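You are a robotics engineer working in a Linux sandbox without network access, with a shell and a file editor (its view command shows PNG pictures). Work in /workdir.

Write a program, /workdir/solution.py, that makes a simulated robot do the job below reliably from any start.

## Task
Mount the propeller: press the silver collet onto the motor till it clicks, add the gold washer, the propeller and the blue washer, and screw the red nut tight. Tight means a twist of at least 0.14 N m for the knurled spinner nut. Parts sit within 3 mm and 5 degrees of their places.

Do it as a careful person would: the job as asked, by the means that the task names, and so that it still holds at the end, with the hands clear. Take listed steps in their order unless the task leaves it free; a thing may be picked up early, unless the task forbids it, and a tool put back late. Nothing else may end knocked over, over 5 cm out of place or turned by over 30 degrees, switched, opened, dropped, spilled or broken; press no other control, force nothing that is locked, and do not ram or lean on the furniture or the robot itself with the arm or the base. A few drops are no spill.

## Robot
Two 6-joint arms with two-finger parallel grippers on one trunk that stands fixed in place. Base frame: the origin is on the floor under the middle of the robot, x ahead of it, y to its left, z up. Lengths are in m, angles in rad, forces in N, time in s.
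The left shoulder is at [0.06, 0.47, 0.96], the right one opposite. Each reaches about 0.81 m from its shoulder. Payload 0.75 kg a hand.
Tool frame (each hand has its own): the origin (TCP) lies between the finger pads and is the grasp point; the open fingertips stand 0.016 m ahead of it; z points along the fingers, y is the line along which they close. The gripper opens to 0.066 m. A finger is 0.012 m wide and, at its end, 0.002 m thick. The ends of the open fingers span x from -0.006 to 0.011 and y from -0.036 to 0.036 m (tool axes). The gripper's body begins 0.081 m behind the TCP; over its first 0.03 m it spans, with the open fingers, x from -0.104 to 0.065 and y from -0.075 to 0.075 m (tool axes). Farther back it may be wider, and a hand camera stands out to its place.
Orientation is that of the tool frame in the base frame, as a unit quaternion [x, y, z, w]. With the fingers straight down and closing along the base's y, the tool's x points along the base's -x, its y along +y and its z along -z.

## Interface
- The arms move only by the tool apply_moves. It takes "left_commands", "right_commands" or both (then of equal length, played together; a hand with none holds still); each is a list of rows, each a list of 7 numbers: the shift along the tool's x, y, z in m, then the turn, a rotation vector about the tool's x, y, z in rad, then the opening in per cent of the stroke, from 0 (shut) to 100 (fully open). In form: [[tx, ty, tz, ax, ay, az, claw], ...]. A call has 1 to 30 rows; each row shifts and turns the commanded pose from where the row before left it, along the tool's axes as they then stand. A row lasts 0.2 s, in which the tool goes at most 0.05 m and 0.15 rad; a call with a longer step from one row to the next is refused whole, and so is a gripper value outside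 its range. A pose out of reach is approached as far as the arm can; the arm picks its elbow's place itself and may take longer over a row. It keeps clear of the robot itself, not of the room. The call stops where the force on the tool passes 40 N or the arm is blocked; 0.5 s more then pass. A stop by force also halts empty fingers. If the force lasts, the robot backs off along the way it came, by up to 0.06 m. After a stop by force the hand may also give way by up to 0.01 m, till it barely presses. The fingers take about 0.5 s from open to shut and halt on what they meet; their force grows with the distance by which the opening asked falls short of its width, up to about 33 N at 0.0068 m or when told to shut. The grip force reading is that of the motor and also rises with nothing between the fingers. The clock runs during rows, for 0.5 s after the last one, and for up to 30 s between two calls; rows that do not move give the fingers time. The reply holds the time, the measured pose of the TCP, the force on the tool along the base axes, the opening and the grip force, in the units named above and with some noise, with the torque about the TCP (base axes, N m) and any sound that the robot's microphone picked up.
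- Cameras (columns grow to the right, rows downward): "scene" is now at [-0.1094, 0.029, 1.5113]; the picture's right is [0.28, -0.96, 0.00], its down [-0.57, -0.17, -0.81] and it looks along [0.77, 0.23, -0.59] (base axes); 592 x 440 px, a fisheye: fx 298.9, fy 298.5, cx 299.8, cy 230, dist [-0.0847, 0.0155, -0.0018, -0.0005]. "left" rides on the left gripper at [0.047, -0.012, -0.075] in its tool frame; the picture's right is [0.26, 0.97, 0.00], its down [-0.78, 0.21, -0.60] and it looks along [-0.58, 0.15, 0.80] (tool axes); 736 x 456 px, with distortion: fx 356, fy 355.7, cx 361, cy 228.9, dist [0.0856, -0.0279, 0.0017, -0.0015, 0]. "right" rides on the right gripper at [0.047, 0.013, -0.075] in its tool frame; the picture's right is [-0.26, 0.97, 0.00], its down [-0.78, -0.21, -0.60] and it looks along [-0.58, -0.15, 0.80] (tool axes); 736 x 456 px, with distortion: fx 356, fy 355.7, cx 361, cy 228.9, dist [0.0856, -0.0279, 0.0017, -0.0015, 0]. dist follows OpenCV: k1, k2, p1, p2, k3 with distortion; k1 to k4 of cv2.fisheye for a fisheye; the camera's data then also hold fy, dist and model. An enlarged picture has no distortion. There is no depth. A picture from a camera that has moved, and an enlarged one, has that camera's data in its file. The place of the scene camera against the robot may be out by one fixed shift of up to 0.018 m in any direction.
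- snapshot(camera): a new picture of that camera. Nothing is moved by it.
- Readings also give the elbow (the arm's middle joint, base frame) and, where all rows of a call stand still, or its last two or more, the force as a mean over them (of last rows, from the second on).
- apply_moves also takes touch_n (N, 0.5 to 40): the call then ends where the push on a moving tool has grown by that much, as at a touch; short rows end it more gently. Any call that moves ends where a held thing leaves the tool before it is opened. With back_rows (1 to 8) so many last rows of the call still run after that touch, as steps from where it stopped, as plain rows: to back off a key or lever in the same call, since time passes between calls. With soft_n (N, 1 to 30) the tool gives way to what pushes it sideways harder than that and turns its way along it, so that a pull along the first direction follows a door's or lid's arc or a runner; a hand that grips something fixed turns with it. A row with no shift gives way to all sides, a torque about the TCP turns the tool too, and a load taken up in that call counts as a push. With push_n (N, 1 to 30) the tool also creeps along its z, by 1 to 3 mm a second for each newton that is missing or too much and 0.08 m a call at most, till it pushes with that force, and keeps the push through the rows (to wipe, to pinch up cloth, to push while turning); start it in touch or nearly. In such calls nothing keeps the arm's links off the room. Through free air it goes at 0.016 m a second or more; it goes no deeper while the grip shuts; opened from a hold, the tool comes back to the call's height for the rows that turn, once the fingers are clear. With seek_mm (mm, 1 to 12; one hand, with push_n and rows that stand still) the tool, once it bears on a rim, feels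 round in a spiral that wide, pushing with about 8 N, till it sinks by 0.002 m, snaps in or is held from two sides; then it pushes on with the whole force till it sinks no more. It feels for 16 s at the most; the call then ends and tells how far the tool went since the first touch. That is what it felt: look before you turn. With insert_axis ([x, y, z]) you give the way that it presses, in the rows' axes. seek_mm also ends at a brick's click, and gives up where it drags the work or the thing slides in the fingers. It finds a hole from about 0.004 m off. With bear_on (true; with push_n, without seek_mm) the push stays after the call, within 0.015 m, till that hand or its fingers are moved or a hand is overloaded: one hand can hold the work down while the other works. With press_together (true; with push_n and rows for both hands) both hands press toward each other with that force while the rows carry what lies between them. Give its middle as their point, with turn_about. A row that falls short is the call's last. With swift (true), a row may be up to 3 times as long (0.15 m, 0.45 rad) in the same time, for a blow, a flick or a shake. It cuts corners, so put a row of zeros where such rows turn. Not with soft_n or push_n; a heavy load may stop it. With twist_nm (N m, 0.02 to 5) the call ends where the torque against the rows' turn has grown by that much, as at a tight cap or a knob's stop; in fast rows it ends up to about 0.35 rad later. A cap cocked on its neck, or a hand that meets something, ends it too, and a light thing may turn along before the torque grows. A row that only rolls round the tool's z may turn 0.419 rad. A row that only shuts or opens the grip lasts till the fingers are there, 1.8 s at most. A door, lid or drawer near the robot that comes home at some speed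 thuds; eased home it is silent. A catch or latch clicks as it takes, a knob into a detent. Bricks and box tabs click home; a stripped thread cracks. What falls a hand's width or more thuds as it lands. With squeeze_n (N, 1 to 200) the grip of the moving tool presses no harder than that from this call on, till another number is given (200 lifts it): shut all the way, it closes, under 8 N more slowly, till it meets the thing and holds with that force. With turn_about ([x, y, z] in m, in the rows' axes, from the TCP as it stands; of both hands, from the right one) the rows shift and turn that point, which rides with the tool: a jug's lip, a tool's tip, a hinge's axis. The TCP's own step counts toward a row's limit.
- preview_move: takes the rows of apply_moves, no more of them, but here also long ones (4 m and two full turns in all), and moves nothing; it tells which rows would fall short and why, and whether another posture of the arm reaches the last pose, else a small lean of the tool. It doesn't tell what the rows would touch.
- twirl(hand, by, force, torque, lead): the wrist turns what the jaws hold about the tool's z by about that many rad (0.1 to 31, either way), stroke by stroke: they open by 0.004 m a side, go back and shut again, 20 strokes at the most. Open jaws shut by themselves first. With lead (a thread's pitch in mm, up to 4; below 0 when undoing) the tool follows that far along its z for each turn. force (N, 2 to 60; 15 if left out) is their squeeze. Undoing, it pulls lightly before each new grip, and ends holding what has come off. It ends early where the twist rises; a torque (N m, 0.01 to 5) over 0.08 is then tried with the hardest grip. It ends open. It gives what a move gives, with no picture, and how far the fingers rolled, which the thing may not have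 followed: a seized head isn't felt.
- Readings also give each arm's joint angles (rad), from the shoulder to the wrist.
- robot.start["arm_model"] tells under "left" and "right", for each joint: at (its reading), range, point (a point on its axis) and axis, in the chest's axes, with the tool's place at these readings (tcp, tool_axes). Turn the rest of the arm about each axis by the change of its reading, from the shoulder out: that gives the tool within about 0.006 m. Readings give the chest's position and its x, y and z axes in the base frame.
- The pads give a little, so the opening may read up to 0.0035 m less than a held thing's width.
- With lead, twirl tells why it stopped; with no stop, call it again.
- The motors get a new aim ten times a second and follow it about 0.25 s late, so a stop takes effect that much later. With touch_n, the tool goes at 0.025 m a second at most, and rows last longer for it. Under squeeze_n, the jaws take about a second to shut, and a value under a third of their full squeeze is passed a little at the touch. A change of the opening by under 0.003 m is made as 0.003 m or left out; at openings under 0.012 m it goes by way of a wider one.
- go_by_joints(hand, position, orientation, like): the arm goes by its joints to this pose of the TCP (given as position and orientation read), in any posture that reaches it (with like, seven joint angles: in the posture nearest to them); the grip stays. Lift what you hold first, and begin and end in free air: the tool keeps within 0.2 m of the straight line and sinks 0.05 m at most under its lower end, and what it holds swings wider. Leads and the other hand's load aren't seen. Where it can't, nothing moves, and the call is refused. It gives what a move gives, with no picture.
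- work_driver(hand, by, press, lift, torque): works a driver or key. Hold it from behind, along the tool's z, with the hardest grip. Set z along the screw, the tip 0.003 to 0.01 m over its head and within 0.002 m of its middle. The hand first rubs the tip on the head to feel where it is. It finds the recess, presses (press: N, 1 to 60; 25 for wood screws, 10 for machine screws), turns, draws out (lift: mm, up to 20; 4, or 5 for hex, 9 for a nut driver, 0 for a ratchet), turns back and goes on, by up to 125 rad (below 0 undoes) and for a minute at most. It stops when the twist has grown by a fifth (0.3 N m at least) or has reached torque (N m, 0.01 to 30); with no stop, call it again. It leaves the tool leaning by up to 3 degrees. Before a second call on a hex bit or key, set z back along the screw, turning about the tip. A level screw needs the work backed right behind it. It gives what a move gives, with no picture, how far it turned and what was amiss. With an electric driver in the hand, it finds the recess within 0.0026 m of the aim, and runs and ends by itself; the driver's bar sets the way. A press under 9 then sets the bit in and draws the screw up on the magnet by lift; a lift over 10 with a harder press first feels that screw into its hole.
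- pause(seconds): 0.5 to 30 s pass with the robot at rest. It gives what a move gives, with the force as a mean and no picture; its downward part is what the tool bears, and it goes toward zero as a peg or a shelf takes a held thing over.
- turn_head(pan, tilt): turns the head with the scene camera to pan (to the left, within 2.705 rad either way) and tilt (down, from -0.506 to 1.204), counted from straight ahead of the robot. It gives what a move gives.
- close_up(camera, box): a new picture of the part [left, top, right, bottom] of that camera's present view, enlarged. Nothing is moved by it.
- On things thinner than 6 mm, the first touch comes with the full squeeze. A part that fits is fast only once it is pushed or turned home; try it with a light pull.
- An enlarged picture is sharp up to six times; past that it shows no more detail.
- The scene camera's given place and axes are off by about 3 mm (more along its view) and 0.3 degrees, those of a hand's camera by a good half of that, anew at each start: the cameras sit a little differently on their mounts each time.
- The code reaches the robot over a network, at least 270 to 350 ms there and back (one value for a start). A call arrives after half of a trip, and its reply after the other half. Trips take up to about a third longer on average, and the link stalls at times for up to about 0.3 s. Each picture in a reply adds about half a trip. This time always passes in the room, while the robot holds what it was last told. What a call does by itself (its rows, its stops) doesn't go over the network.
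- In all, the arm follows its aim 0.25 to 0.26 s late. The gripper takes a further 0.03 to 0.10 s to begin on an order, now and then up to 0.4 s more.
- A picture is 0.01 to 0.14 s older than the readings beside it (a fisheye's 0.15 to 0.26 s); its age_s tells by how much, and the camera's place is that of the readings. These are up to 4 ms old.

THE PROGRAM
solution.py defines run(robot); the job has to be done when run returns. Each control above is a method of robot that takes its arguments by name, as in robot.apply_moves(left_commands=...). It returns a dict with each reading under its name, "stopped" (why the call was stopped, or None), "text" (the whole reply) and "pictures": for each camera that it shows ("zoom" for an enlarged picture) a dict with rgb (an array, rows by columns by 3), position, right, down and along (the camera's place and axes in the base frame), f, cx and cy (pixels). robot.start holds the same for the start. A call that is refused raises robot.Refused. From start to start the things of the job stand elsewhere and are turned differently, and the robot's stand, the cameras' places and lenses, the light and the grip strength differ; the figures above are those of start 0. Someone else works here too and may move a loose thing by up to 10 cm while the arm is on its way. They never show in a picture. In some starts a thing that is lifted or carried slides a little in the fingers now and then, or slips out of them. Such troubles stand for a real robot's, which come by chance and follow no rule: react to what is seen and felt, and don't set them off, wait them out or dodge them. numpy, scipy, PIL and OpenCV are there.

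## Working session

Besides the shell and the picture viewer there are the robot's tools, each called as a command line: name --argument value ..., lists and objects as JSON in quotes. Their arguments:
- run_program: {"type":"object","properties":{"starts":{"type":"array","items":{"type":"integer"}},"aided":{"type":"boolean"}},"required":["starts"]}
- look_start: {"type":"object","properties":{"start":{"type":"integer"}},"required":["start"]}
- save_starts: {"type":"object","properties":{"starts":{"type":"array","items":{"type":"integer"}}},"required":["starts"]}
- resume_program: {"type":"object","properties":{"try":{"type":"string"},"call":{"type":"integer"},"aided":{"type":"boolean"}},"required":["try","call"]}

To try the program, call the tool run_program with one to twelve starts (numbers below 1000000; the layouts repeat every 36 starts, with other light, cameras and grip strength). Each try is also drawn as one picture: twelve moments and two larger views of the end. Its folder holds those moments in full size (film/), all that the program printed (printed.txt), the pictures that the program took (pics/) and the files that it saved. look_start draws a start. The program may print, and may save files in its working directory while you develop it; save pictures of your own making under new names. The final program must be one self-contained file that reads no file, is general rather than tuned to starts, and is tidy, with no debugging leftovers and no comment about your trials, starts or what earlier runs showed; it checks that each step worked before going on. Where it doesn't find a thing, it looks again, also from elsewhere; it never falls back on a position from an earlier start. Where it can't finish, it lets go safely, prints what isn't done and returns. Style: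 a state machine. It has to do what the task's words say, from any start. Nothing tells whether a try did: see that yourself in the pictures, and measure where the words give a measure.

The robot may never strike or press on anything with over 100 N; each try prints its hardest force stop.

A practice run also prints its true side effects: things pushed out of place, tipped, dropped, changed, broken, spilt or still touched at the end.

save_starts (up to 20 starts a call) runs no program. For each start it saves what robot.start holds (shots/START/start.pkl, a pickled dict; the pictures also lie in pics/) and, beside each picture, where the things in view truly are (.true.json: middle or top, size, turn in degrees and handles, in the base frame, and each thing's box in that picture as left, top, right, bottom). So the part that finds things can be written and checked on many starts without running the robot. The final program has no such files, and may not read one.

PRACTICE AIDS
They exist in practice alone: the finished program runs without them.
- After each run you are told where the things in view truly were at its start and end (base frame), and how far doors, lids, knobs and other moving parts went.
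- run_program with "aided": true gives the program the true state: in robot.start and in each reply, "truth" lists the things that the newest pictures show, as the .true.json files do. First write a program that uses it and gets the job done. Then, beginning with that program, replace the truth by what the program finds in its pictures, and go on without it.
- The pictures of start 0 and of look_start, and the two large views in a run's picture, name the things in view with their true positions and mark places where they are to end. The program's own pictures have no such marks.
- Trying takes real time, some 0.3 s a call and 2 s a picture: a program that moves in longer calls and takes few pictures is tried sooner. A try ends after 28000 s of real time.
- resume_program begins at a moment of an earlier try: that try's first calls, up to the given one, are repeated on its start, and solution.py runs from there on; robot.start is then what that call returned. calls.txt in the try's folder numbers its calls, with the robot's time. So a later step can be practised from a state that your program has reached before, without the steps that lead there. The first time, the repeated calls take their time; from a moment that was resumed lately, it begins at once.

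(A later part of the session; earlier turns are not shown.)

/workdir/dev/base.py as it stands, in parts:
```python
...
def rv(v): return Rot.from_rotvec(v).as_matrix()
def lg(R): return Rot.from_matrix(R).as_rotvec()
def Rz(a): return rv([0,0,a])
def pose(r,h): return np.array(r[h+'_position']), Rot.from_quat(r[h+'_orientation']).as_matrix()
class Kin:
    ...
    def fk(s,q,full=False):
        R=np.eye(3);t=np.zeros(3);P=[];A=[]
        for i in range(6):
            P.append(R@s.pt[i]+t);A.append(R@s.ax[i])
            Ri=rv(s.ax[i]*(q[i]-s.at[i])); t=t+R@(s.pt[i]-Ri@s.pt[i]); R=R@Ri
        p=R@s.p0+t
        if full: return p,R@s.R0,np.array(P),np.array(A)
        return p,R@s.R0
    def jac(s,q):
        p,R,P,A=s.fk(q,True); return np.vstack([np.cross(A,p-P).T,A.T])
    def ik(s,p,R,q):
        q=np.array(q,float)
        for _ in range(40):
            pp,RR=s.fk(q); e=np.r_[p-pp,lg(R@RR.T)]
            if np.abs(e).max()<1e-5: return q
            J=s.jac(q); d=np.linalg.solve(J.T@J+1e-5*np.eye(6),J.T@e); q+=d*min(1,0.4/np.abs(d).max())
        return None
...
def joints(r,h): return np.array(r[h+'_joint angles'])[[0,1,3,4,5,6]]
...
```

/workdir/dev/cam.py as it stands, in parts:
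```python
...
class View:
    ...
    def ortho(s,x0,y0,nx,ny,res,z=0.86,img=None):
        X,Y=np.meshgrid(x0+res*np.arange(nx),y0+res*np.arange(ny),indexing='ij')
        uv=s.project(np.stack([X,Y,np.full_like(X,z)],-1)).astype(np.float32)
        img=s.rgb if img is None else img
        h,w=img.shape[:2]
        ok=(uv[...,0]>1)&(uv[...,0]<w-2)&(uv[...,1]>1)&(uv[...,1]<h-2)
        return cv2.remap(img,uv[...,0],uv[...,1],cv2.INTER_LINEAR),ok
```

View /workdir/v/a.png

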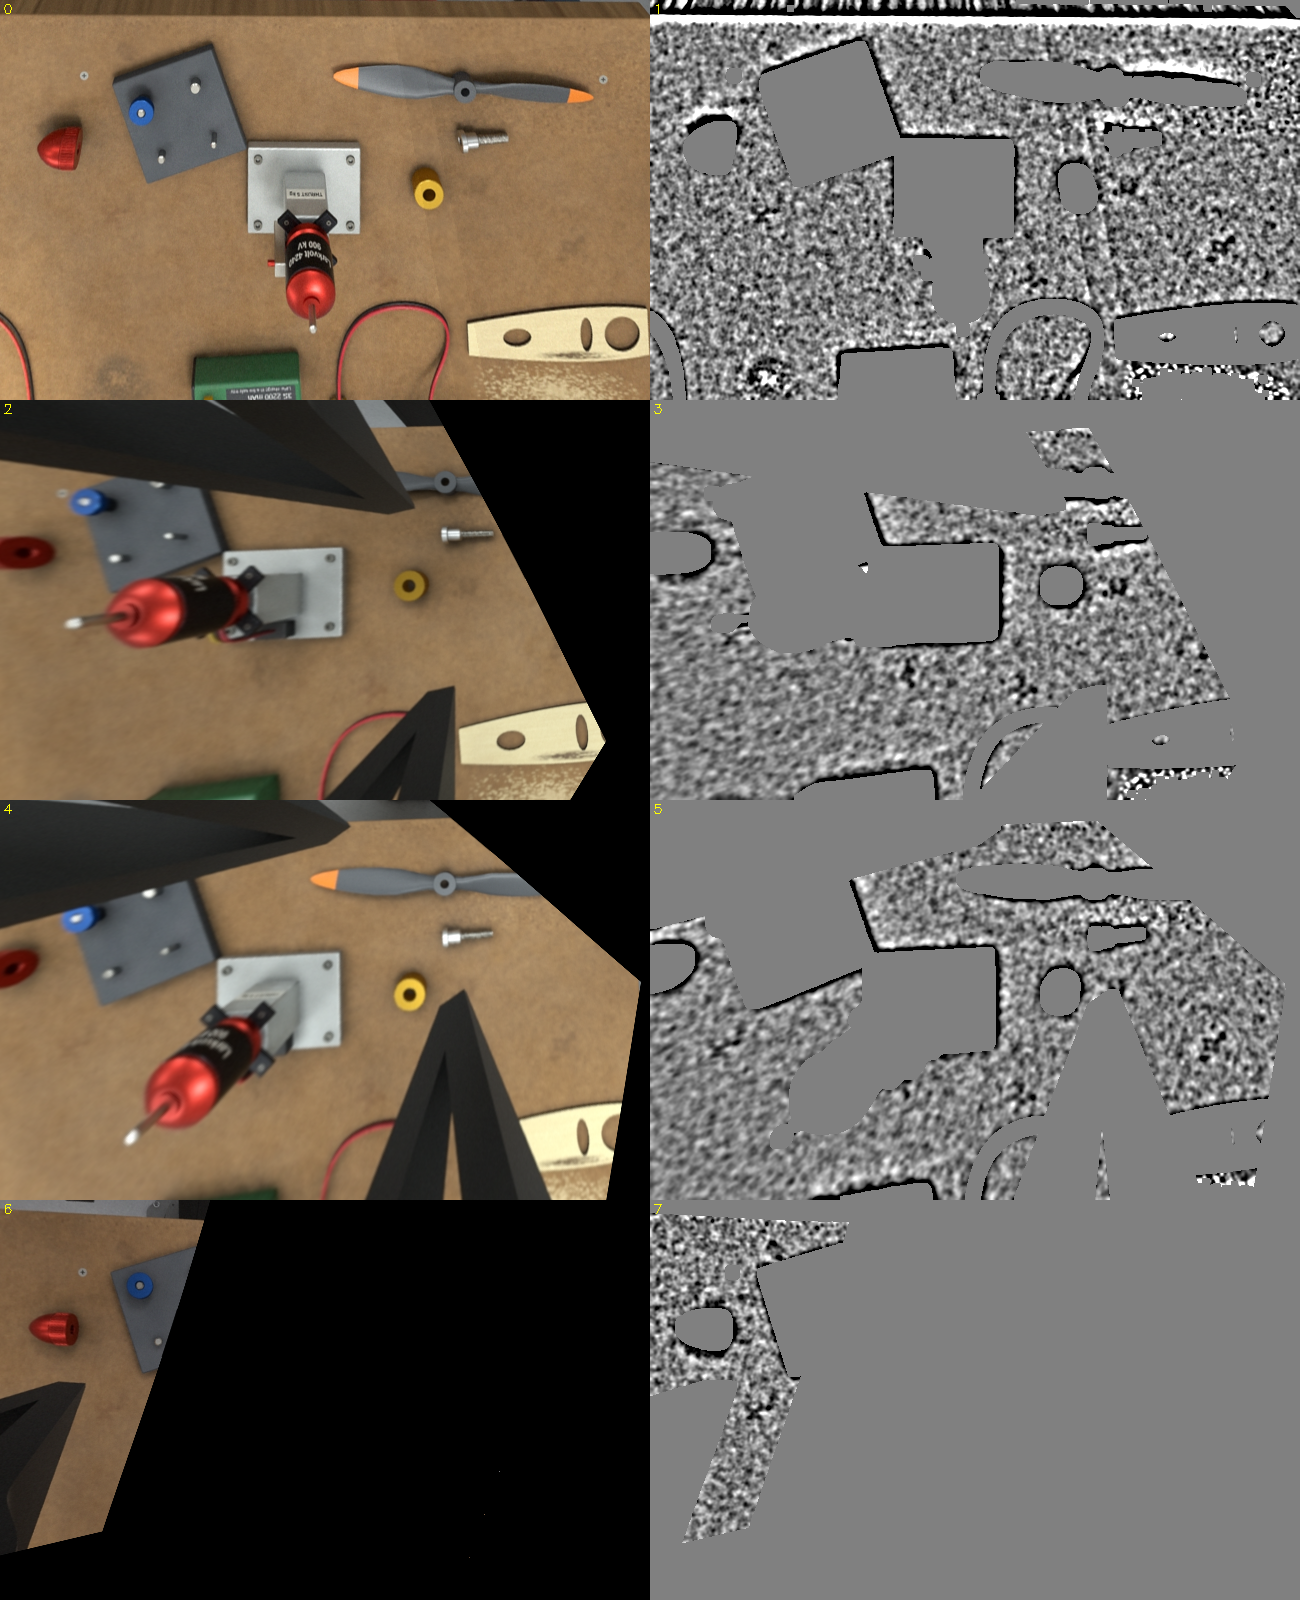

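```bash
cd /workdir; cat > dev/reg.py <<'E'
import numpy as np, cv2
from base import rv,lg
from cam import View
from scipy.optimize import least_squares
ZT=0.86
def wood(rgb,ok):
    f=cv2.GaussianBlur(rgb.astype(np.float32),(0,0),1)+1
    a=np.log(f[...,0]/f[...,1]); b=np.log(f[...,1]/f[...,2])
    c=ok&(a>0.1)&(a<0.6)&(b>0.15)&(b<0.8)&(f[...,1]>35)
    if c.sum()<100: return c&False
    ma,mb=np.median(a[c]),np.median(b[c])
    m=c&(abs(a-ma)<0.08)&(abs(b-mb)<0.13)
    return cv2.erode(m.astype(np.uint8),np.ones((7,7)))>0
def band(rgb,m,s1=0.9,s2=4):
    g=np.log(rgb.astype(np.float32).sum(2)+3); w=m.astype(np.float32)
    B=lambda x,s:cv2.GaussianBlur(x*w,(0,0),s)/(cv2.GaussianBlur(w,(0,0),s)+1e-4)
    d=B(g,s1)-B(g,s2)
    return np.clip(d/(np.sqrt(B(d*d,5))+0.003),-2,2)*w
class Map:
    def __init__(s,views,G):
        s.G=G; T=np.zeros((G[2],G[3]),np.float32); W=T.copy(); M=np.zeros((G[2],G[3],3),np.float32); N=T.copy()
        for v in views:
            o,ok=v.ortho(*G); m=wood(o,ok); T+=band(o,m); W+=m; M+=o*ok[...,None]; N+=ok
        s.T=T/np.maximum(W,1); s.m=W>0; s.rgb=(M/np.maximum(N,1)[...,None]).astype(np.uint8)
    def match(s,v,half,search,stride):
        o,ok=v.ortho(*s.G); m=wood(o,ok); t=band(o,m)
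        x0,y0,nx,ny,res=s.G; out=[]
        T=np.pad(s.T,search+half); mm=cv2.blur(m.astype(np.float32),(2*half+1,)*2)
        for i in range(half,nx-half,stride):
            for j in range(half,ny-half,stride):
                if mm[i,j]<0.7: continue
                P=np.array([x0+i*res,y0+j*res,ZT])
                if np.linalg.norm(P-v.p)>0.5: continue
                pt=t[i-half:i+half+1,j-half:j+half+1]
                c=cv2.matchTemplate(T[i:i+2*(half+search)+1,j:j+2*(half+search)+1],pt,cv2.TM_CCORR)/pt.size
                a,b=np.unravel_index(c.argmax(),c.shape)
                if not(0<a<2*search and 0<b<2*search): continue
                sub=lambda l,m_,r:0.5*(l-r)/(l-2*m_+r-1e-9)
                d=np.array([a+sub(*c[a-1:a+2,b])-search,b+sub(*c[a,b-1:b+2])-search,0])*res
                out.append((*P,*(P+d),c[a,b]))
        return np.array(out).reshape(-1,7)
    def fit(s,v,M,w,tol,prior):
        D=(M[:,:3]-v.p)@v.R; Q=M[:,3:5]; p0,R0=v.p.copy(),v.R.copy()
        def err(x):
            d=D@(rv(x[3:])@R0).T; p=p0+x[:3]
            return (p+d*((ZT-p[2])/d[:,2])[:,None])[:,:2]-Q
        f=lambda x:np.r_[(err(x)*w[:,None]).ravel()/tol,x[:3]/prior[0],x[3:]/prior[1]]
        r=least_squares(f,np.zeros(6),loss='cauchy',x_scale=[.001]*3+[.005]*3)
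        v.p=p0+r.x[:3]; v.R=rv(r.x[3:])@R0
        return np.linalg.norm(err(r.x),axis=1),np.sqrt(np.diag(np.linalg.inv(r.jac.T@r.jac)))
    def locate(s,v,dbg=False):
        M=s.match(v,16,45,20)
        if len(M)<5: return 0,None,None
        d=M[:,3:5]-M[:,:2]; dist=np.linalg.norm(M[:,None,:2]-M[None,:,:2],axis=2)
        ok=np.linalg.norm(d[:,None]-d[None],axis=2)<0.0015+0.08*dist
        near=ok&(dist<0.08); k=near.sum(1).argmax(); w=(ok[k]&(near.sum(1)>=3)).astype(float)
        if dbg: print(len(M),w.sum(),np.percentile(M[:,6],[10,50,90]).round(2))
        s.fit(v,M,w,0.001,(0.02,0.08))
        for half,search,stride,tol in((12,6,12,0.0005),(10,3,10,0.0003)):
            M=s.match(v,half,search,stride); M=M[M[:,6]>0.12]
            if len(M)<5: return 0,None,None
            e,sd=s.fit(v,M,np.ones(len(M)),tol,(0.02,0.08))
        return (e<0.0006).sum(),np.median(e),sd
E
cat > dev/t2.py <<'E'
import sys,time; sys.path.insert(0,'/workdir/dev'); sys.path.insert(0,'/workdir')
from base import *; from cam import *; from reg import *
np.set_printoptions(suppress=True,linewidth=200)
for run in sys.argv[1:]:
    D=pickle.load(open(f'/workdir/runs/{run}/log.pkl','rb')); L=D['log']
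    mp=Map([View(e['pic']) for e in L if e['box'] is not None],(0.30,-0.35,450,800,0.001))
    out=[]
    for k,e in enumerate(L):
        if e['cam']=='scene': continue
        v=View(e['pic']); p0,R0=v.p.copy(),v.R.copy(); t=time.time()
        n,med,sd=mp.locate(v)
        if n:
            print(k,e['cam'],e['tag'],n,round(med*1e3,2),'dp',((v.p-p0)*1e3).round(1),'dR',np.degrees(lg(v.R@R0.T)).round(2),'sd',(sd[:3]*1e3).round(2),round(time.time()-t,2))
            out.append(dict(k=k,h=e['cam'],n=n,p0=p0,R0=R0,p=v.p,R=v.R,r=e['r'],sd=sd,tag=e['tag']))
    pickle.dump(dict(start=D['start'],out=out),open(f'/workdir/runs/{run}/reg.pkl','wb'))
E
python3 dev/t2.py 005_start0; python3 dev/t2.py 005_start1 | awk 'NR%3==0'
```

```text
7 left rand 454 0.31 dp [16.5  5.6  7.1] dR [ 1.57  3.95 -2.48] sd [0.1  0.13 0.09] 0.52
8 left rand 501 0.35 dp [18.5  5.3  7. ] dR [ 1.34  4.04 -2.59] sd [0.12 0.09 0.11] 0.58
9 left rand 407 0.44 dp [18.7  4.6  5.8] dR [ 1.71  3.87 -2.62] sd [0.12 0.07 0.12] 0.59
10 left rand 529 0.35 dp [17.5  6.   7.3] dR [ 2.01  3.78 -2.49] sd [0.08 0.09 0.08] 0.74
11 left rand 538 0.37 dp [17.1  6.2  7.1] dR [ 2.57  3.42 -2.46] sd [0.1  0.08 0.07] 0.6
12 left rand 455 0.43 dp [15.4  5.7  3.9] dR [ 0.16  1.68 -4.31] sd [0.09 0.07 0.08] 0.57
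13 left rand 430 0.4 dp [17.7  5.5  5.1] dR [ 1.88  3.76 -2.48] sd [0.09 0.06 0.08] 0.56
14 left rand 451 0.39 dp [18.1  3.   0.7] dR [ 3.54  2.81 -2.  ] sd [0.1  0.07 0.11] 0.61
15 left rand 608 0.33 dp [16.7  6.   5.6] dR [ 2.79  3.2  -2.47] sd [0.08 0.07 0.06] 0.67
16 left rand 506 0.35 dp [13.5  6.3  0.5] dR [ 3.25  2.73 -2.45] sd [0.08 0.09 0.09] 0.58
17 left rand 500 0.29 dp [11.2  4.9 -1.7] dR [ 3.1   2.91 -2.51] sd [0.13 0.11 0.11] 0.54
18 left rand 515 0.35 dp [19.6  7.2  7.8] dR [ 0.61  3.59 -3.39] sd [0.12 0.09 0.07] 0.57
19 left rand 429 0.38 dp [18.3  8.2  5.3] dR [4.39 1.49 0.67] sd [0.08 0.08 0.09] 0.58
20 left rand 416 0.29 dp [14.   6.3 -0.5] dR [ 2.8   4.57 -2.54] sd [0.18 0.18 0.12] 0.49
21 left rand 394 0.36 dp [18.   6.9  3.8] dR [ 0.37  1.84 -4.36] sd [0.11 0.08 0.12] 0.51
22 left rand 497 0.34 dp [15.5  6.8  6.1] dR [ 1.88  3.72 -2.41] sd [0.09 0.12 0.12] 0.57
23 left rand 534 0.34 dp [16.8  7.   7. ] dR [ 1.67  3.84 -2.5 ] sd [0.1  0.12 0.11] 0.63
24 left rand 426 0.41 dp [16.5  6.1  3.6] dR [ 2.01  2.59 -3.61] sd [0.08 0.09 0.08] 0.56
25 left rand 679 0.34 dp [16.2  6.1  4.8] dR [ 3.25  2.72 -2.48] sd [0.07 0.07 0.06] 0.63
26 left rand 423 0.26 dp [  4.7   9.1 -12. ] dR [ 3.47  3.99 -2.61] sd [0.13 0.09 0.12] 0.47
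27 left rand 428 0.49 dp [14.3  3.7  2.1] dR [ 0.94  1.54 -4.33] sd [0.14 0.08 0.09] 0.59
28 left rand 503 0.32 dp [14.7  5.7  2.9] dR [ 2.81  3.1  -2.44] sd [0.09 0.12 0.09] 0.63
29 left back 601 0.35 dp [17.9  4.5 21.6] dR [ 0.24  0.29 -2.52] sd [0.1  0.08 0.09] 0.7
30 left back 556 0.36 dp [16.   6.3  4.9] dR [ 2.93  3.02 -2.5 ] sd [0.08 0.08 0.08] 0.6
31 left back 579 0.36 dp [16.1  6.1  5.2] dR [ 2.93  3.03 -2.51] sd [0.09 0.08 0.08] 0.6
32 left back 553 0.36 dp [15.8  6.1  4.6] dR [ 2.86  3.05 -2.52] sd [0.09 0.08 0.08] 0.59
33 left back 573 0.35 dp [16.1  6.1  4.8] dR [ 2.87  3.1  -2.5 ] sd [0.09 0.08 0.08] 0.59
34 left back 558 0.38 dp [16.   6.2  5. ] dR [ 2.91  3.05 -2.5 ] sd [0.09 0.08 0.08] 0.6
35 left back 567 0.38 dp [15.9  6.3  5.1] dR [ 2.91  3.09 -2.51] sd [0.09 0.08 0.08] 0.6
36 left back 585 0.36 dp [16.4  6.3  5. ] dR [ 2.9   3.07 -2.51] sd [0.09 0.08 0.08] 0.6
37 right rand 555 0.41 dp [ 7.4 -5.6  6.3] dR [2.38 1.16 1.99] sd [0.09 0.1  0.09] 0.61
38 right rand 452 0.41 dp [ 5.6 -7.6  1.5] dR [3.73 0.15 0.81] sd [0.08 0.07 0.09] 0.74
39 right rand 508 0.36 dp [ 5.1 -5.5  1.3] dR [2.84 0.66 1.08] sd [0.08 0.07 0.07] 0.68
40 right rand 518 0.32 dp [ 5.9 -7.2  7. ] dR [2.7  1.22 1.34] sd [0.11 0.12 0.09] 0.53
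41 right rand 519 0.37 dp [  8.3 -11.1   6.3] dR [ 3.7  -0.55  0.24] sd [0.1  0.07 0.08] 0.66
42 right rand 341 0.36 dp [ 6.  -6.4  5.4] dR [2.44 1.21 1.75] sd [0.24 0.14 0.15] 0.48
43 right rand 463 0.38 dp [  6.7 -12.4   7.2] dR [ 2.73 -1.4  -0.98] sd [0.11 0.13 0.07] 0.6
44 right rand 461 0.39 dp [ 7.2 -6.8  5.1] dR [3.17 0.25 0.88] sd [0.11 0.08 0.08] 0.56
45 right rand 580 0.35 dp [ 3.5 -7.3 -2.6] dR [1.14 2.69 0.66] sd [0.08 0.13 0.09] 0.59
46 right rand 433 0.44 dp [ 5.  -5.3  2.6] dR [2.71 0.94 1.18] sd [0.09 0.1  0.09] 0.57
47 right rand 491 0.36 dp [ 5.3 -5.5  2.2] dR [2.64 0.97 1.44] sd [0.09 0.08 0.08] 0.74
48 right rand 448 0.36 dp [  8.2 -11.3   7.1] dR [ 3.4  -1.05 -0.57] sd [0.12 0.09 0.07] 0.61
49 right rand 631 0.33 dp [ 6.3 -7.5  6.8] dR [2.61 1.21 1.86] sd [0.09 0.11 0.07] 0.62
50 right rand 523 0.35 dp [ 6.2 -7.2  7. ] dR [2.77 1.19 1.31] sd [0.1  0.11 0.09] 0.64
51 right rand 518 0.39 dp [ 5.  -6.8  0.4] dR [2.85 0.35 1.52] sd [0.1  0.07 0.09] 0.64
52 right rand 614 0.3 dp [ 6.1 -7.9  6.5] dR [2.83 1.06 1.67] sd [0.1  0.12 0.08] 0.85
53 right rand 603 0.3 dp [ 4.4 -6.8  6.3] dR [2.87 1.05 1.11] sd [0.08 0.12 0.12] 0.85
54 right rand 453 0.37 dp [ 8.5 -4.3 -0.1] dR [1.92 1.62 1.99] sd [0.1  0.09 0.07] 0.61
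55 right rand 477 0.37 dp [ 4.2 -4.7  1. ] dR [2.75 0.91 0.95] sd [0.09 0.08 0.08] 0.59
56 right rand 555 0.43 dp [ 6.  -6.8  4.3] dR [2.62 0.87 1.63] sd [0.1 0.1 0.1] 0.63
57 right rand 508 0.4 dp [  6.6 -13.5   6.9] dR [ 2.14 -1.17 -0.68] sd [0.13 0.15 0.08] 0.57
58 right rand 598 0.38 dp [  7.5 -10.    5.2] dR [1.5  0.42 0.3 ] sd [0.11 0.1  0.07] 0.62
59 right back 432 0.35 dp [ 6.5 -4.8  4.1] dR [1.75 0.78 0.92] sd [0.07 0.09 0.07] 0.55
60 right back 538 0.34 dp [ 6.2 -4.8  4.1] dR [1.73 0.71 0.98] sd [0.07 0.09 0.07] 0.55
61 right back 444 0.38 dp [ 6.3 -4.8  4.1] dR [1.76 0.73 0.94] sd [0.07 0.09 0.07] 0.53
62 right back 493 0.35 dp [ 6.1 -4.8  4.1] dR [1.71 0.74 0.92] sd [0.07 0.09 0.07] 0.55
63 right back 506 0.35 dp [ 6.2 -4.8  4.2] dR [1.72 0.74 0.95] sd [0.07 0.09 0.07] 0.64
64 right back 452 0.36 dp [ 6.3 -4.6  4.1] dR [1.73 0.78 0.92] sd [0.07 0.09 0.07] 0.54
65 right back 476 0.35 dp [ 6.3 -4.8  4.1] dR [1.72 0.78 0.93] sd [0.07 0.09 0.07] 0.57
66 right back 474 0.36 dp [ 6.4 -4.9  4.1] dR [1.73 0.75 0.95] sd [0.07 0.09 0.07] 0.56
9 left rand 543 0.32 dp [22.7  2.5  8.3] dR [ 3.48 -0.36 -2.65] sd [0.09 0.06 0.09] 0.77
12 left rand 587 0.33 dp [18.1  1.8  1. ] dR [ 2.66 -1.73 -4.04] sd [0.08 0.06 0.07] 0.83
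15 left rand 681 0.28 dp [20.4  0.4  5.3] dR [ 3.16 -0.91 -2.69] sd [0.08 0.07 0.07] 0.61
18 left rand 624 0.3 dp [20.9  2.6  6.1] dR [ 2.58 -0.39 -3.1 ] sd [0.1  0.07 0.06] 0.6
21 left rand 524 0.31 dp [19.2 -0.2  1.6] dR [ 2.   -1.81 -3.53] sd [0.09 0.07 0.09] 0.51
24 left rand 577 0.29 dp [20.3  0.1  2.3] dR [ 3.12 -1.41 -3.08] sd [0.07 0.08 0.07] 0.56
27 left rand 543 0.33 dp [18.4 -2.8 -0. ] dR [ 2.78 -2.06 -3.73] sd [0.14 0.06 0.08] 0.57
30 left back 667 0.28 dp [19.6 -0.5  4.8] dR [ 3.04 -0.97 -2.51] sd [0.07 0.07 0.07] 0.65
33 left back 639 0.27 dp [19.4 -0.7  4.5] dR [ 3.02 -0.93 -2.56] sd [0.07 0.07 0.07] 0.83
36 left back 683 0.27 dp [19.5 -0.4  4.8] dR [ 3.   -0.99 -2.56] sd [0.07 0.07 0.07] 0.68
39 right rand 653 0.26 dp [23.6 -5.6  6.4] dR [-0.92 -0.67  4.54] sd [0.07 0.06 0.07] 0.65
42 right rand 545 0.22 dp [17.1  0.5  4.8] dR [-0.92 -1.    4.13] sd [0.15 0.1  0.1 ] 0.57
45 right rand 718 0.23 dp [21.7 -0.5 10.3] dR [-2.96  0.78  3.52] sd [0.09 0.11 0.07] 0.6
48 right rand 539 0.23 dp [17.1 -2.7  2.1] dR [-0.19 -3.31  3.6 ] sd [0.11 0.07 0.06] 0.52
51 right rand 634 0.27 dp [24.8 -4.9  7.2] dR [-1.05 -0.57  4.28] sd [0.08 0.07 0.09] 0.63
54 right rand 576 0.26 dp [22.  -2.1  8.4] dR [-1.47  0.55  3.68] sd [0.09 0.1  0.07] 0.65
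57 right rand 597 0.26 dp [18.4  0.1  2.7] dR [-2.74 -3.14  3.78] sd [0.15 0.15 0.06] 0.61
60 right back 567 0.21 dp [19.9 -3.1  5.2] dR [-2.   -2.26  4.05] sd [0.07 0.08 0.07] 0.6
63 right back 557 0.22 dp [19.9 -3.1  5.2] dR [-1.97 -2.27  4.05] sd [0.07 0.09 0.07] 0.58
66 right back 518 0.22 dp [19.7 -3.3  4.8] dR [-1.96 -2.2   4.13] sd [0.06 0.09 0.06] 0.55
```

```bash
cd /workdir; cat > dev/t3.py <<'E'
import sys,time; sys.path.insert(0,'/workdir/dev'); sys.path.insert(0,'/workdir')
from base import *; from cam import *; from reg import *
np.set_printoptions(suppress=True,linewidth=200)
run=sys.argv[1]
D=pickle.load(open(f'/workdir/runs/{run}/log.pkl','rb')); L=D['log']
SV=[View(e['pic']) for e in L if e['box'] is not None]
G=(0.30,-0.35,450,800,0.001)
mp=Map(SV,G); ps=SV[0].p
O=pickle.load(open(f'/workdir/runs/{run}/reg.pkl','rb'))['out']
def hit(p,d): return (p+d*((ZT-p[2])/d[:,2])[:,None])[:,:2]
tl=[]
for o in O[:22]+O[30:52]:
    v=View(L[o['k']]['pic']); v.p,v.R=o['p'],o['R']
    M=mp.match(v,10,3,10); M=M[M[:,6]>0.15]
    Dc=(M[:,:3]-v.p)@v.R; S=M[:,3:6]-ps
    def err(x): return hit(v.p+x[:3],Dc@(rv(x[3:6])@v.R).T)-hit(ps,S@rv([x[6],x[7],0]).T)
    r=least_squares(lambda x:err(x).ravel()/0.0003,np.zeros(8),loss='cauchy',x_scale=0.001)
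    tl.append(np.degrees(r.x[6:]))
    print(o['k'],np.degrees(r.x[6:]).round(2),np.median(np.linalg.norm(err(r.x),axis=1)).round(5),np.median(np.linalg.norm(err(0*r.x),axis=1)).round(5),(r.x[:3]*1e3).round(1))
print(np.median(tl,0),np.std(tl,0))
E
python3 dev/t3.py 005_start0 | awk 'NR%3==0 || NR>44';python3 dev/t3.py 005_start1 | awk 'NR%3==0|| NR>44'
```

```text
9 [-0.31 -0.12] 0.00031 0.00042 [-0.2 -3.4 -0.4]
12 [-0.28 -0.07] 0.00034 0.00042 [-0.4 -3.  -0.9]
15 [-0.25 -0.05] 0.00029 0.00034 [ 0.1 -2.3 -0.6]
18 [-0.28 -0.14] 0.00026 0.00035 [-0.3 -3.2 -0.3]
21 [-0.2  -0.03] 0.00034 0.00035 [-0.5 -2.  -0.1]
24 [-0.29 -0.02] 0.00033 0.00041 [-1.  -2.9 -1. ]
27 [-0.32 -0.08] 0.00032 0.00048 [-0.1 -3.  -0.7]
38 [-0.22 -0.14] 0.00034 0.0004 [ 3.9 -2.9  2.2]
41 [-0.27 -0.11] 0.00031 0.00036 [ 3.2 -2.7  1.9]
44 [-0.26 -0.09] 0.00037 0.00039 [ 1.9 -2.4  1.8]
47 [-0.24 -0.12] 0.00032 0.00036 [ 2.6 -2.5  1.9]
50 [-0.36 -0.08] 0.00029 0.00035 [ 1.9 -3.1 -0.2]
53 [-0.29 -0.17] 0.00027 0.0003 [ 3.3 -2.3  0.7]
56 [-0.37 -0.08] 0.0003 0.00042 [ 2.4 -3.8  1.3]
[-0.28996371 -0.10678316] [0.0460823  0.05338806]
9 [0.16 0.07] 0.00029 0.00032 [-0.2  1.8  0.1]
12 [0.16 0.09] 0.00028 0.00033 [-0.6  1.5  0.2]
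15 [0.14 0.08] 0.00025 0.00028 [-1.   1.2  0.2]
18 [0.16 0.07] 0.00025 0.00029 [0.2 1.8 0.4]
21 [0.21 0.15] 0.00028 0.00031 [-1.4  2.  -0.5]
24 [0.11 0.13] 0.00026 0.00028 [-1.6  0.8 -0.2]
27 [0.14 0.06] 0.00027 0.00033 [-0.6  1.4 -0. ]
38 [0.19 0.04] 0.00024 0.00026 [-2.1  2.2 -1.2]
41 [0.14 0.05] 0.00024 0.00028 [-1.5  1.4 -0.8]
44 [0.12 0.07] 0.00024 0.00027 [-1.4  1.1 -0.9]
47 [0.15 0.07] 0.00024 0.00027 [-1.6  1.5 -1.2]
50 [0.14 0.08] 0.00021 0.00022 [-1.3  1.4 -0.1]
53 [0.24 0.04] 0.00019 0.00021 [-1.2  1.6 -0.2]
56 [0.04 0.11] 0.00021 0.00023 [-1.9  0.6 -0.5]
[0.14291018 0.07148693] [0.04310257 0.05370888]
```

```bash
cd /workdir; cat > dev/t4.py <<'E'
import sys,time; sys.path.insert(0,'/workdir/dev'); sys.path.insert(0,'/workdir')
from base import *; from cam import *; from reg import *
np.set_printoptions(suppress=True,linewidth=200)
run=sys.argv[1]; tilt=np.radians([float(sys.argv[2]),float(sys.argv[3]),0])
D=pickle.load(open(f'/workdir/runs/{run}/log.pkl','rb')); L=D['log']
SV=[View(e['pic']) for e in L if e['box'] is not None]
for v in SV: v.R=rv(tilt)@v.R
G=(0.30,-0.35,450,800,0.001)
mp=Map(SV,G); ps=SV[0].p
out=[]
for k,e in enumerate(L):
    if e['cam']=='scene': continue
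    v=View(e['pic']); p0,R0=v.p.copy(),v.R.copy()
    n,med,sd=mp.locate(v)
    if n: out.append(dict(k=k,h=e['cam'],n=n,p0=p0,R0=R0,p=v.p,R=v.R,r=e['r'],sd=sd,tag=e['tag'],age=e['pic']['age_s']))
pickle.dump(dict(start=D['start'],out=out,tilt=tilt),open(f'/workdir/runs/{run}/reg.pkl','wb'))
E
python3 dev/t4.py 005_start0 -0.29 -0.107 & python3 dev/t4.py 005_start1 0.143 0.071; wait
cat > dev/t5.py <<'E'
import sys,time; sys.path.insert(0,'/workdir/dev'); sys.path.insert(0,'/workdir')
from base import *; from cam import *; from reg import *
np.set_printoptions(suppress=True,linewidth=200)
for run in sys.argv[1:]:
    D=pickle.load(open(f'/workdir/runs/{run}/reg.pkl','rb')); O=D['out']
    K={h:Kin(D['start'],h) for h in('left','right')}
    # gravity torque proxy: point masses
    def tau(h,q):
        p,R,P,A=K[h].fk(q,True)
        ms=[(1,0.8,(P[1]+P[2])/2),(2,0.6,(P[2]+P[4])/2),(4,0.3,P[4]+R[:,2]*0.04),(5,0.5,P[4]+R[:,2]*0.1)]
        return np.array([sum(np.dot(A[i],np.cross(c-P[i],[0,0,-9.81*m])) for j,m,c in ms if j>=i) for i in range(6)])
    for o in O:
        o['q']=joints(o['r'],o['h']); o['pt'],o['Rt']=pose(o['r'],o['h']); o['J']=K[o['h']].jac(o['q']); o['tau']=tau(o['h'],o['q'])
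        o['c']=o['Rt'].T@(o['p0']-o['pt']); o['Rc']=o['Rt'].T@o['R0']
        pf,Rf=K[o['h']].fk(o['q']); o['fk']=np.r_[(pf-o['pt'])*1e3,np.degrees(lg(Rf@o['Rt'].T))]
    print('fk err',np.std([o['fk'] for o in O],0).round(2))
    def dq(o,g):
        c0=np.array([0.45,0,0.86]); Y=Rz(g[3])
        p=c0+Y@(o['p']-c0)*(1+g[2])+[g[0],g[1],0]; R=Y@o['R']
        m=g[4:7] if o['h']=='left' else g[7:10]
        Rt=R@o['Rc'].T; pt=p-Rt@(o['c']+m)
        pf,Rf=K[o['h']].fk(o['q'])
        q=K[o['h']].ik(pt+pf-o['pt'],Rt@o['Rt'].T@Rf,o['q'])
        return None if q is None else q-o['q']
    def lin(o,g):
        c0=np.array([0.45,0,0.86]); Y=Rz(g[3])
        p=c0+Y@(o['p']-c0)*(1+g[2])+[g[0],g[1],0]; R=Y@o['R']
        m=g[4:7] if o['h']=='left' else g[7:10]
        Rt=R@o['Rc'].T; return p-Rt@(o['c']+m),Rt
    def res(x):
        out=[]
        for o in O:
            pt,Rt=lin(o,x[:10]); b=x[10:16] if o['h']=='left' else x[16:22]
            d=b+x[22:28]*o['tau']+x[28:34]*np.tanh(o['tau']/0.02)
            pf,Rf=K[o['h']].fk(o['q']); pg,Rg=K[o['h']].fk(o['q']+d)
            out.append(np.r_[(pt-(o['pt']+pg-pf))/0.001,lg(Rt@(Rg@Rf.T@o['Rt']).T)/0.004])
        return np.array(out)
    r=least_squares(lambda x:np.r_[res(x).ravel(),x[4:10]/0.003,x[3]/0.005,x[22:]/0.3],np.zeros(34),loss='soft_l1',x_scale=0.01)
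    x=r.x; print('map',x[:4].round(4),'mount',(x[4:10]*1e3).round(1)); print('off',np.degrees(x[10:22]).round(2)); print('compl',np.degrees(x[22:28]).round(2),'lash',np.degrees(x[28:]).round(2))
    E=res(x)
    for o,e in list(zip(O,E))[:60:1 if run==sys.argv[1] else 100]:
        d=dq(o,x[:10]); print(o['k'],o['h'][0],'q',o['q'].round(2),'tau',o['tau'][1:5].round(2),'dq',None if d is None else np.degrees(d).round(1),'res',e.round(1))
    print(np.median(abs(E),0))
E
python3 dev/t5.py 005_start0 005_start1
```

```text
fk err [0.28 0.26 0.35 0.06 0.06 0.06]
map [-0.013   0.0126 -0.0128  0.0201] mount [-1.3  0.7  0.1 -1.1  0.6 -1.9]
off [-1.1   0.13  0.42  0.11  3.81 -2.23 -0.01  0.01  0.4   2.56 -0.94 -2.14]
compl [ 0.    0.   -0.12 -0.    0.11  0.1 ] lash [ 0.   -0.   -0.   -0.02  0.03  5.43]
7 l q [0.42 0.3  1.25 0.01 1.59 0.09] tau [ 5.8   3.24 -0.01 -0.  ] dq [-1.   0.2 -0.2  0.1  3.9 -2.1] res [ 0.1 -0.8  0.7 -0.2 -0.2  0. ]
8 l q [ 0.41  0.3   1.17  0.01  1.7  -0.57] tau [ 5.76  3.21 -0.   -0.01] dq [-1.1  0.2 -0.1  0.2  3.8 -2.3] res [ 0.2 -0.4  0.2 -0.6 -0.1 -0.1]
9 l q [ 0.49  0.51  0.92  0.01  1.72 -0.86] tau [ 6.71  3.2  -0.   -0.  ] dq [-1.1  0.2 -0.2  0.2  3.9 -2.3] res [ 0.2  0.   0.8 -0.3 -0.1 -0.1]
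10 l q [ 0.56  0.15  1.39  0.    1.62 -0.44] tau [ 5.04  3.23 -0.   -0.01] dq [-1.2  0.1  0.1  0.2  3.7 -2.3] res [ 0.2  0.1 -0.1 -0.5  0.1 -0. ]
11 l q [ 0.7   0.21  1.3   0.    1.62 -0.26] tau [ 5.37  3.23 -0.    0.  ] dq [-1.1  0.1  0.1  0.1  3.8 -2.2] res [-0.1  0.1  0.  -0.2 -0.   0. ]
12 l q [0.34 0.21 1.51 0.81 1.4  0.13] tau [ 5.39  3.24 -0.43 -0.02] dq [-1.1  0.2 -0.1  0.1  3.8 -1.9] res [ 0.2 -0.1  0.1  0.5  0.6  0.7]
13 l q [ 0.56  0.22  1.4   0.    1.54 -0.91] tau [ 5.41  3.22 -0.   -0.01] dq [-1.2  0.1  0.1  0.2  3.8 -2.3] res [ 0.2  0.4 -0.1 -0.4  0.2  0. ]
14 l q [ 0.83  0.36  1.13 -0.15  1.28 -1.33] tau [6.32 3.44 0.09 0.21] dq [-1.2  0.2  0.1  0.3  3.8 -2.5] res [ 0.2 -0.1 -0.4 -0.5  0.5 -0.8]
15 l q [ 0.76  0.54  0.87 -0.    1.74  0.23] tau [ 6.82  3.19  0.   -0.  ] dq [-1.1  0.1  0.1  0.1  3.7 -2.2] res [ 0.  -0.   0.   0.  -0.2 -0.1]
16 l q [0.82 0.7  0.58 0.   1.87 1.16] tau [ 7.3   3.09 -0.   -0.  ] dq [-1.  -0.2  0.7 -0.   3.5 -2.3] res [-0.5  0.3 -0.4  0.5 -0.4 -0.2]
17 l q [0.76 0.68 0.52 0.   1.95 1.89] tau [ 7.15  3.01 -0.   -0.01] dq [-1.  -0.3  1.  -0.1  3.4 -2.2] res [-0.7  0.4 -0.6  0.7 -0.3 -0.2]
18 l q [ 0.4   0.42  1.06  0.3   1.95 -0.13] tau [ 6.17  3.05 -0.17 -0.16] dq [-1.1  0.2 -0.1  0.2  3.9 -2.1] res [0.2 0.1 0.6 0.  0.  0.3]
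19 l q [ 1.    0.05  1.8  -0.83  1.05 -0.43] tau [4.62 3.31 0.37 0.05] dq [-1.3 -0.1  0.4  0.2  3.4 -2.5] res [ 0.2  1.  -0.8 -0.2  0.5 -1.2]
20 l q [0.55 0.72 0.49 0.   1.93 0.24] tau [ 7.32  3.03 -0.   -0.  ] dq [-1.  -1.4  4.3  0.   2.2 -2.2] res [-3.9  1.6 -6.4  2.6  3.8 -0.2]
21 l q [0.52 0.59 1.   0.78 1.77 0.24] tau [ 6.92  3.11 -0.42 -0.1 ] dq [-1.1  0.2 -0.1  0.   3.9 -1.9] res [0.1 0.1 0.3 1.1 0.2 0.5]
22 l q [0.52 0.1  1.48 0.01 1.58 0.37] tau [ 4.82  3.23 -0.01 -0.01] dq [-1.1  0.2 -0.   0.2  3.8 -2.2] res [ 0.5 -0.2 -0.  -0.3 -0.   0.1]
23 l q [ 0.5   0.07  1.51  0.01  1.57 -0.16] tau [ 4.67  3.23 -0.01 -0.01] dq [-1.2  0.1  0.   0.2  3.7 -2.3] res [ 0.3 -0.   0.  -0.6 -0.   0. ]
24 l q [0.56 0.53 0.89 0.37 1.58 0.41] tau [ 6.86  3.28 -0.22  0.09] dq [-1.1  0.2 -0.2  0.1  3.9 -2. ] res [ 0.2 -0.3  0.4  0.1 -0.2  0.4]
25 l q [0.9  0.67 0.63 0.   1.84 0.3 ] tau [ 7.25  3.12  0.   -0.  ] dq [-1.  -0.2  0.7 -0.   3.5 -2.2] res [-0.5  0.4 -0.3  0.2 -0.5 -0.2]
26 l q [0.69 0.83 0.34 0.   1.98 2.15] tau [ 7.6   2.97 -0.   -0.  ] dq [-1.  -5.5 12.8  0.  -2.  -2.3] res [-7.2  5.3 -9.4  3.6  4.1 -0.2]
27 l q [0.44 0.45 1.18 0.79 1.32 0.82] tau [ 6.6   3.36 -0.42  0.08] dq [-1.   0.2 -0.3 -0.   3.9 -1.7] res [ 0.5 -0.5  0.9  0.6  0.3  0.8]
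28 l q [0.7  0.48 0.95 0.   1.72 0.86] tau [ 6.57  3.2  -0.   -0.  ] dq [-1.   0.3 -0.2  0.   3.9 -2.2] res [ 0.2 -0.4  0.3  0.2 -0.3 -0.1]
29 l q [0.79 0.61 0.76 0.01 1.82 0.46] tau [ 7.04  3.14 -0.   -0.03] dq [-1.1 -0.4 -2.9 -0.   3.4 -2.3] res [  5.5  -4.9  18.5 -11.3 -12.4  -0.2]
30 l q [0.79 0.58 0.78 0.01 1.81 0.47] tau [ 6.92  3.15 -0.   -0.01] dq [-1.1  0.1  0.2  0.   3.8 -2.2] res [-0.1  0.1  0.   0.3 -0.3 -0.1]
31 l q [0.79 0.58 0.76 0.01 1.82 0.46] tau [ 6.93  3.14 -0.   -0.01] dq [-1.1  0.2 -0.1  0.   3.9 -2.3] res [ 0.  -0.   0.4  0.2 -0.2 -0.2]
32 l q [0.79 0.62 0.73 0.01 1.83 0.47] tau [ 7.07  3.14 -0.   -0.02] dq [-1.1  0.1  0.3  0.   3.7 -2.2] res [-0.2  0.  -0.2  0.2 -0.2 -0.2]
33 l q [0.79 0.62 0.71 0.01 1.83 0.47] tau [ 7.08  3.13 -0.   -0.02] dq [-1.1  0.2  0.   0.1  3.8 -2.2] res [-0.1 -0.1 -0.1  0.1  0.  -0.1]
34 l q [0.79 0.59 0.75 0.01 1.82 0.46] tau [ 6.98  3.14 -0.   -0.01] dq [-1.1  0.1  0.1  0.1  3.8 -2.3] res [-0.1  0.1  0.1  0.1 -0.2 -0.1]
35 l q [0.79 0.6  0.74 0.01 1.83 0.47] tau [ 7.    3.14 -0.01 -0.01] dq [-1.1  0.   0.2  0.1  3.8 -2.2] res [-0.3  0.3  0.2  0.1 -0.  -0.1]
36 l q [0.79 0.6  0.74 0.01 1.82 0.46] tau [ 7.    3.14 -0.   -0.01] dq [-1.1  0.2 -0.1  0.1  3.9 -2.3] res [ 0.2  0.1  0.1  0.2 -0.1 -0.1]
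37 r q [0.86 0.84 0.24 0.01 2.05 0.62] tau [ 7.51  2.87 -0.    0.01] dq None res [ 0.6  1.   0.8  0.1 -0.1 -0.3]
38 r q [ 0.53  0.62  0.78  0.31  2.03 -0.52] tau [ 6.93  3.01 -0.16 -0.16] dq [-0.   0.1  0.   2.6 -1.  -2.2] res [ 0.2 -0.2  0.1  0.3 -0.   0.3]
39 r q [ 0.67  0.5   0.95  0.01  1.71 -0.56] tau [ 6.68  3.2  -0.01 -0.01] dq [ 0.   0.1 -0.   2.6 -0.9 -2.1] res [ 0.   0.2  0.2  0.1 -0.1 -0. ]
40 r q [0.76 0.55 0.83 0.01 1.77 1.51] tau [ 6.82  3.17 -0.   -0.  ] dq [-0.  -0.   0.2  2.5 -1.  -2.2] res [ 0.  -0.4 -0.3 -0.2  0.1 -0.1]
41 r q [0.55 0.91 0.37 0.84 1.82 0.8 ] tau [ 7.89  3.07 -0.42  0.07] dq [-0.   0.3 -0.4  2.6 -0.7 -2. ] res [ 0.4 -0.1  0.1  0.2 -0.4  0.3]
42 r q [0.74 0.83 0.31 0.01 2.   2.38] tau [ 7.57  2.94 -0.01 -0.  ] dq [ 0.  -0.1  0.4  2.6 -1.  -2. ] res [-0.5  0.1 -0.3 -0.2  0.5 -0.5]
43 r q [0.34 0.13 1.68 0.82 1.17 1.48] tau [ 5.01  3.3  -0.4   0.03] dq [-0.1  0.2 -0.2  2.8 -0.7 -2.4] res [ 0.8 -0.  -0.1  0.8  0.4  0.5]
44 r q [0.73 0.57 0.8  0.4  1.67 0.26] tau [ 6.98  3.22 -0.23  0.06] dq [-0.   0.1 -0.1  2.6 -0.9 -2.2] res [ 0.1  0.1  0.1  0.1 -0.2  0.4]
45 r q [ 1.    0.28  1.4  -0.78  1.57 -1.03] tau [ 5.65  3.18  0.43 -0.06] dq [ 0.  -0.   0.2  2.5 -1.  -1.9] res [-0.2 -0.3 -0.2  0.  -0.4 -0.6]
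46 r q [ 0.76  0.44  0.99  0.01  1.73 -0.1 ] tau [ 6.43  3.2  -0.   -0.01] dq [ 0.   0.   0.1  2.5 -1.  -2.1] res [-0.1  0.1 -0.1 -0.1 -0.2  0. ]
47 r q [ 0.82  0.57  0.75  0.01  1.83 -0.17] tau [ 6.87  3.13 -0.01 -0.  ] dq [ 0.  -0.2  0.4  2.5 -1.2 -2.1] res [-0.4 -0.1 -0.1  0.1 -0.4 -0.1]
48 r q [0.45 0.49 1.13 0.8  1.51 1.2 ] tau [ 6.67  3.25 -0.44 -0.  ] dq [-0.1  0.2 -0.2  2.6 -0.8 -2.2] res [ 0.5  0.  -0.1  0.3  0.1  0.6]
49 r q [0.8  0.8  0.35 0.01 1.98 0.97] tau [ 7.51  2.97 -0.01  0.  ] dq [ 0.  -0.3  0.7  2.6 -1.3 -2.1] res [-0.4 -0.1  0.   0.1  0.1 -0.2]
50 r q [0.75 0.6  0.8  0.01 1.76 1.43] tau [ 7.04  3.18 -0.   -0.01] dq [-0.   0.   0.   2.5 -0.9 -2.2] res [ 0.2 -0.4  0.  -0.2  0.1  0. ]
51 r q [ 0.6   0.7   0.56  0.01  1.89 -0.84] tau [ 7.29  3.08 -0.01 -0.  ] dq [ 0.  -0.4  0.8  2.6 -1.4 -2.1] res [-0.6  0.2 -0.2  0.4 -0.3 -0.1]
52 r q [0.71 0.67 0.6  0.01 1.9  0.86] tau [ 7.18  3.08 -0.01 -0.02] dq [ 0.  -0.1  0.3  2.6 -1.1 -2.2] res [-0.4 -0.1  0.1  0.  -0.   0.1]
53 r q [0.72 0.26 1.26 0.01 1.64 0.95] tau [ 5.61  3.22 -0.   -0.01] dq [-0.   0.1 -0.   2.5 -0.9 -2.2] res [ 0.2 -0.2 -0.  -0.3  0.1  0.1]
54 r q [ 0.85  0.91  0.24 -0.43  2.08 -1.25] tau [ 7.71  2.88  0.2  -0.03] dq None res [ 0.6  1.8  1.   0.3 -0.1 -0.4]
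55 r q [ 0.76  0.34  1.18  0.01  1.64 -0.5 ] tau [ 5.96  3.22 -0.   -0.01] dq [-0.  -0.   0.2  2.5 -1.1 -2.1] res [-0.  -0.1 -0.3 -0.  -0.2 -0. ]
56 r q [0.74 0.66 0.56 0.01 1.92 0.32] tau [ 7.14  3.04 -0.01 -0.01] dq [ 0.  -0.1  0.3  2.5 -1.1 -2.1] res [-0.3  0.1 -0.1 -0.1 -0.3 -0.2]
57 r q [0.39 0.36 1.34 0.65 0.92 1.66] tau [ 6.39  3.52 -0.29  0.23] dq [-0.1  0.2 -0.2  2.7 -0.7 -2.2] res [ 0.5  0.1 -0.1  0.3  0.4  0.5]
58 r q [ 0.87  0.5   1.08 -0.14  0.79  2.43] tau [7.12 3.67 0.06 0.42] dq [-0.1 -0.1  0.2  2.7 -1.  -2.2] res [-0.1 -0.4 -0.3  0.1  0.1  0.4]
59 r q [ 0.93  0.65  0.82 -0.09  1.26  0.41] tau [7.5  3.47 0.05 0.25] dq [-0.  -0.   0.1  2.5 -1.  -2.1] res [ 0.  -0.2 -0.   0.  -0.1 -0. ]
60 r q [ 0.93  0.61  0.83 -0.09  1.24  0.41] tau [7.36 3.48 0.05 0.27] dq [-0.  -0.1  0.3  2.5 -1.1 -2.1] res [-0.2 -0.1 -0.2  0.3 -0.3  0.1]
61 r q [ 0.92  0.63  0.83 -0.09  1.24  0.41] tau [7.44 3.48 0.05 0.26] dq [-0.  -0.1  0.3  2.5 -1.1 -2.1] res [-0.1 -0.1 -0.1  0.2 -0.3  0.1]
62 r q [ 0.94  0.59  0.86 -0.09  1.23  0.41] tau [7.32 3.48 0.05 0.27] dq [ 0.  -0.1  0.3  2.5 -1.1 -2.1] res [-0.3 -0.2 -0.3  0.1 -0.1 -0. ]
63 r q [ 0.94  0.6   0.85 -0.09  1.24  0.41] tau [7.32 3.48 0.05 0.27] dq [-0.  -0.1  0.3  2.5 -1.1 -2.1] res [-0.2 -0.2 -0.2  0.2 -0.2  0. ]
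64 r q [ 0.93  0.63  0.84 -0.09  1.24  0.41] tau [7.44 3.48 0.05 0.26] dq [-0.  -0.1  0.3  2.5 -1.1 -2.1] res [-0.2 -0.1 -0.2  0.2 -0.2  0.1]
65 r q [ 0.93  0.63  0.83 -0.09  1.24  0.41] tau [7.44 3.48 0.05 0.26] dq [-0.  -0.1  0.3  2.5 -1.1 -2.1] res [-0.2 -0.2 -0.2  0.1 -0.2  0. ]
66 r q [ 0.93  0.62  0.82 -0.09  1.25  0.41] tau [7.43 3.47 0.05 0.26] dq [-0.  -0.1  0.3  2.5 -1.1 -2.1] res [-0.  -0.3 -0.2  0.1 -0.2 -0. ]
[0.20756421 0.14779413 0.18911154 0.20758037 0.17885898 0.12625977]
fk err [0.24 0.27 0.36 0.06 0.06 0.06]
map [-0.0226  0.0022 -0.0189  0.0037] mount [ 0.6 -2.3 -1.1 -0.6  0.5  0.4]
off [ 0.83  0.48 -0.21 -3.03  1.61 -2.24  0.89  0.07  0.19 -1.23  0.   -3.9 ]
compl [ 0.   -0.01 -0.09  0.28 -0.02 -0.06] lash [-0.   -0.    0.   -0.02 -0.03 -3.14]
7 l q [0.43 0.29 1.25 0.01 1.59 0.1 ] tau [ 5.77  3.24 -0.01  0.  ] dq [ 0.8  0.4 -0.5 -3.1  1.7 -2.3] res [ 0.   0.3  0.3  0.3 -0.1 -0.1]
[0.14515238 0.23879976 0.14929433 0.2419061  0.28478078 0.09939489]
```

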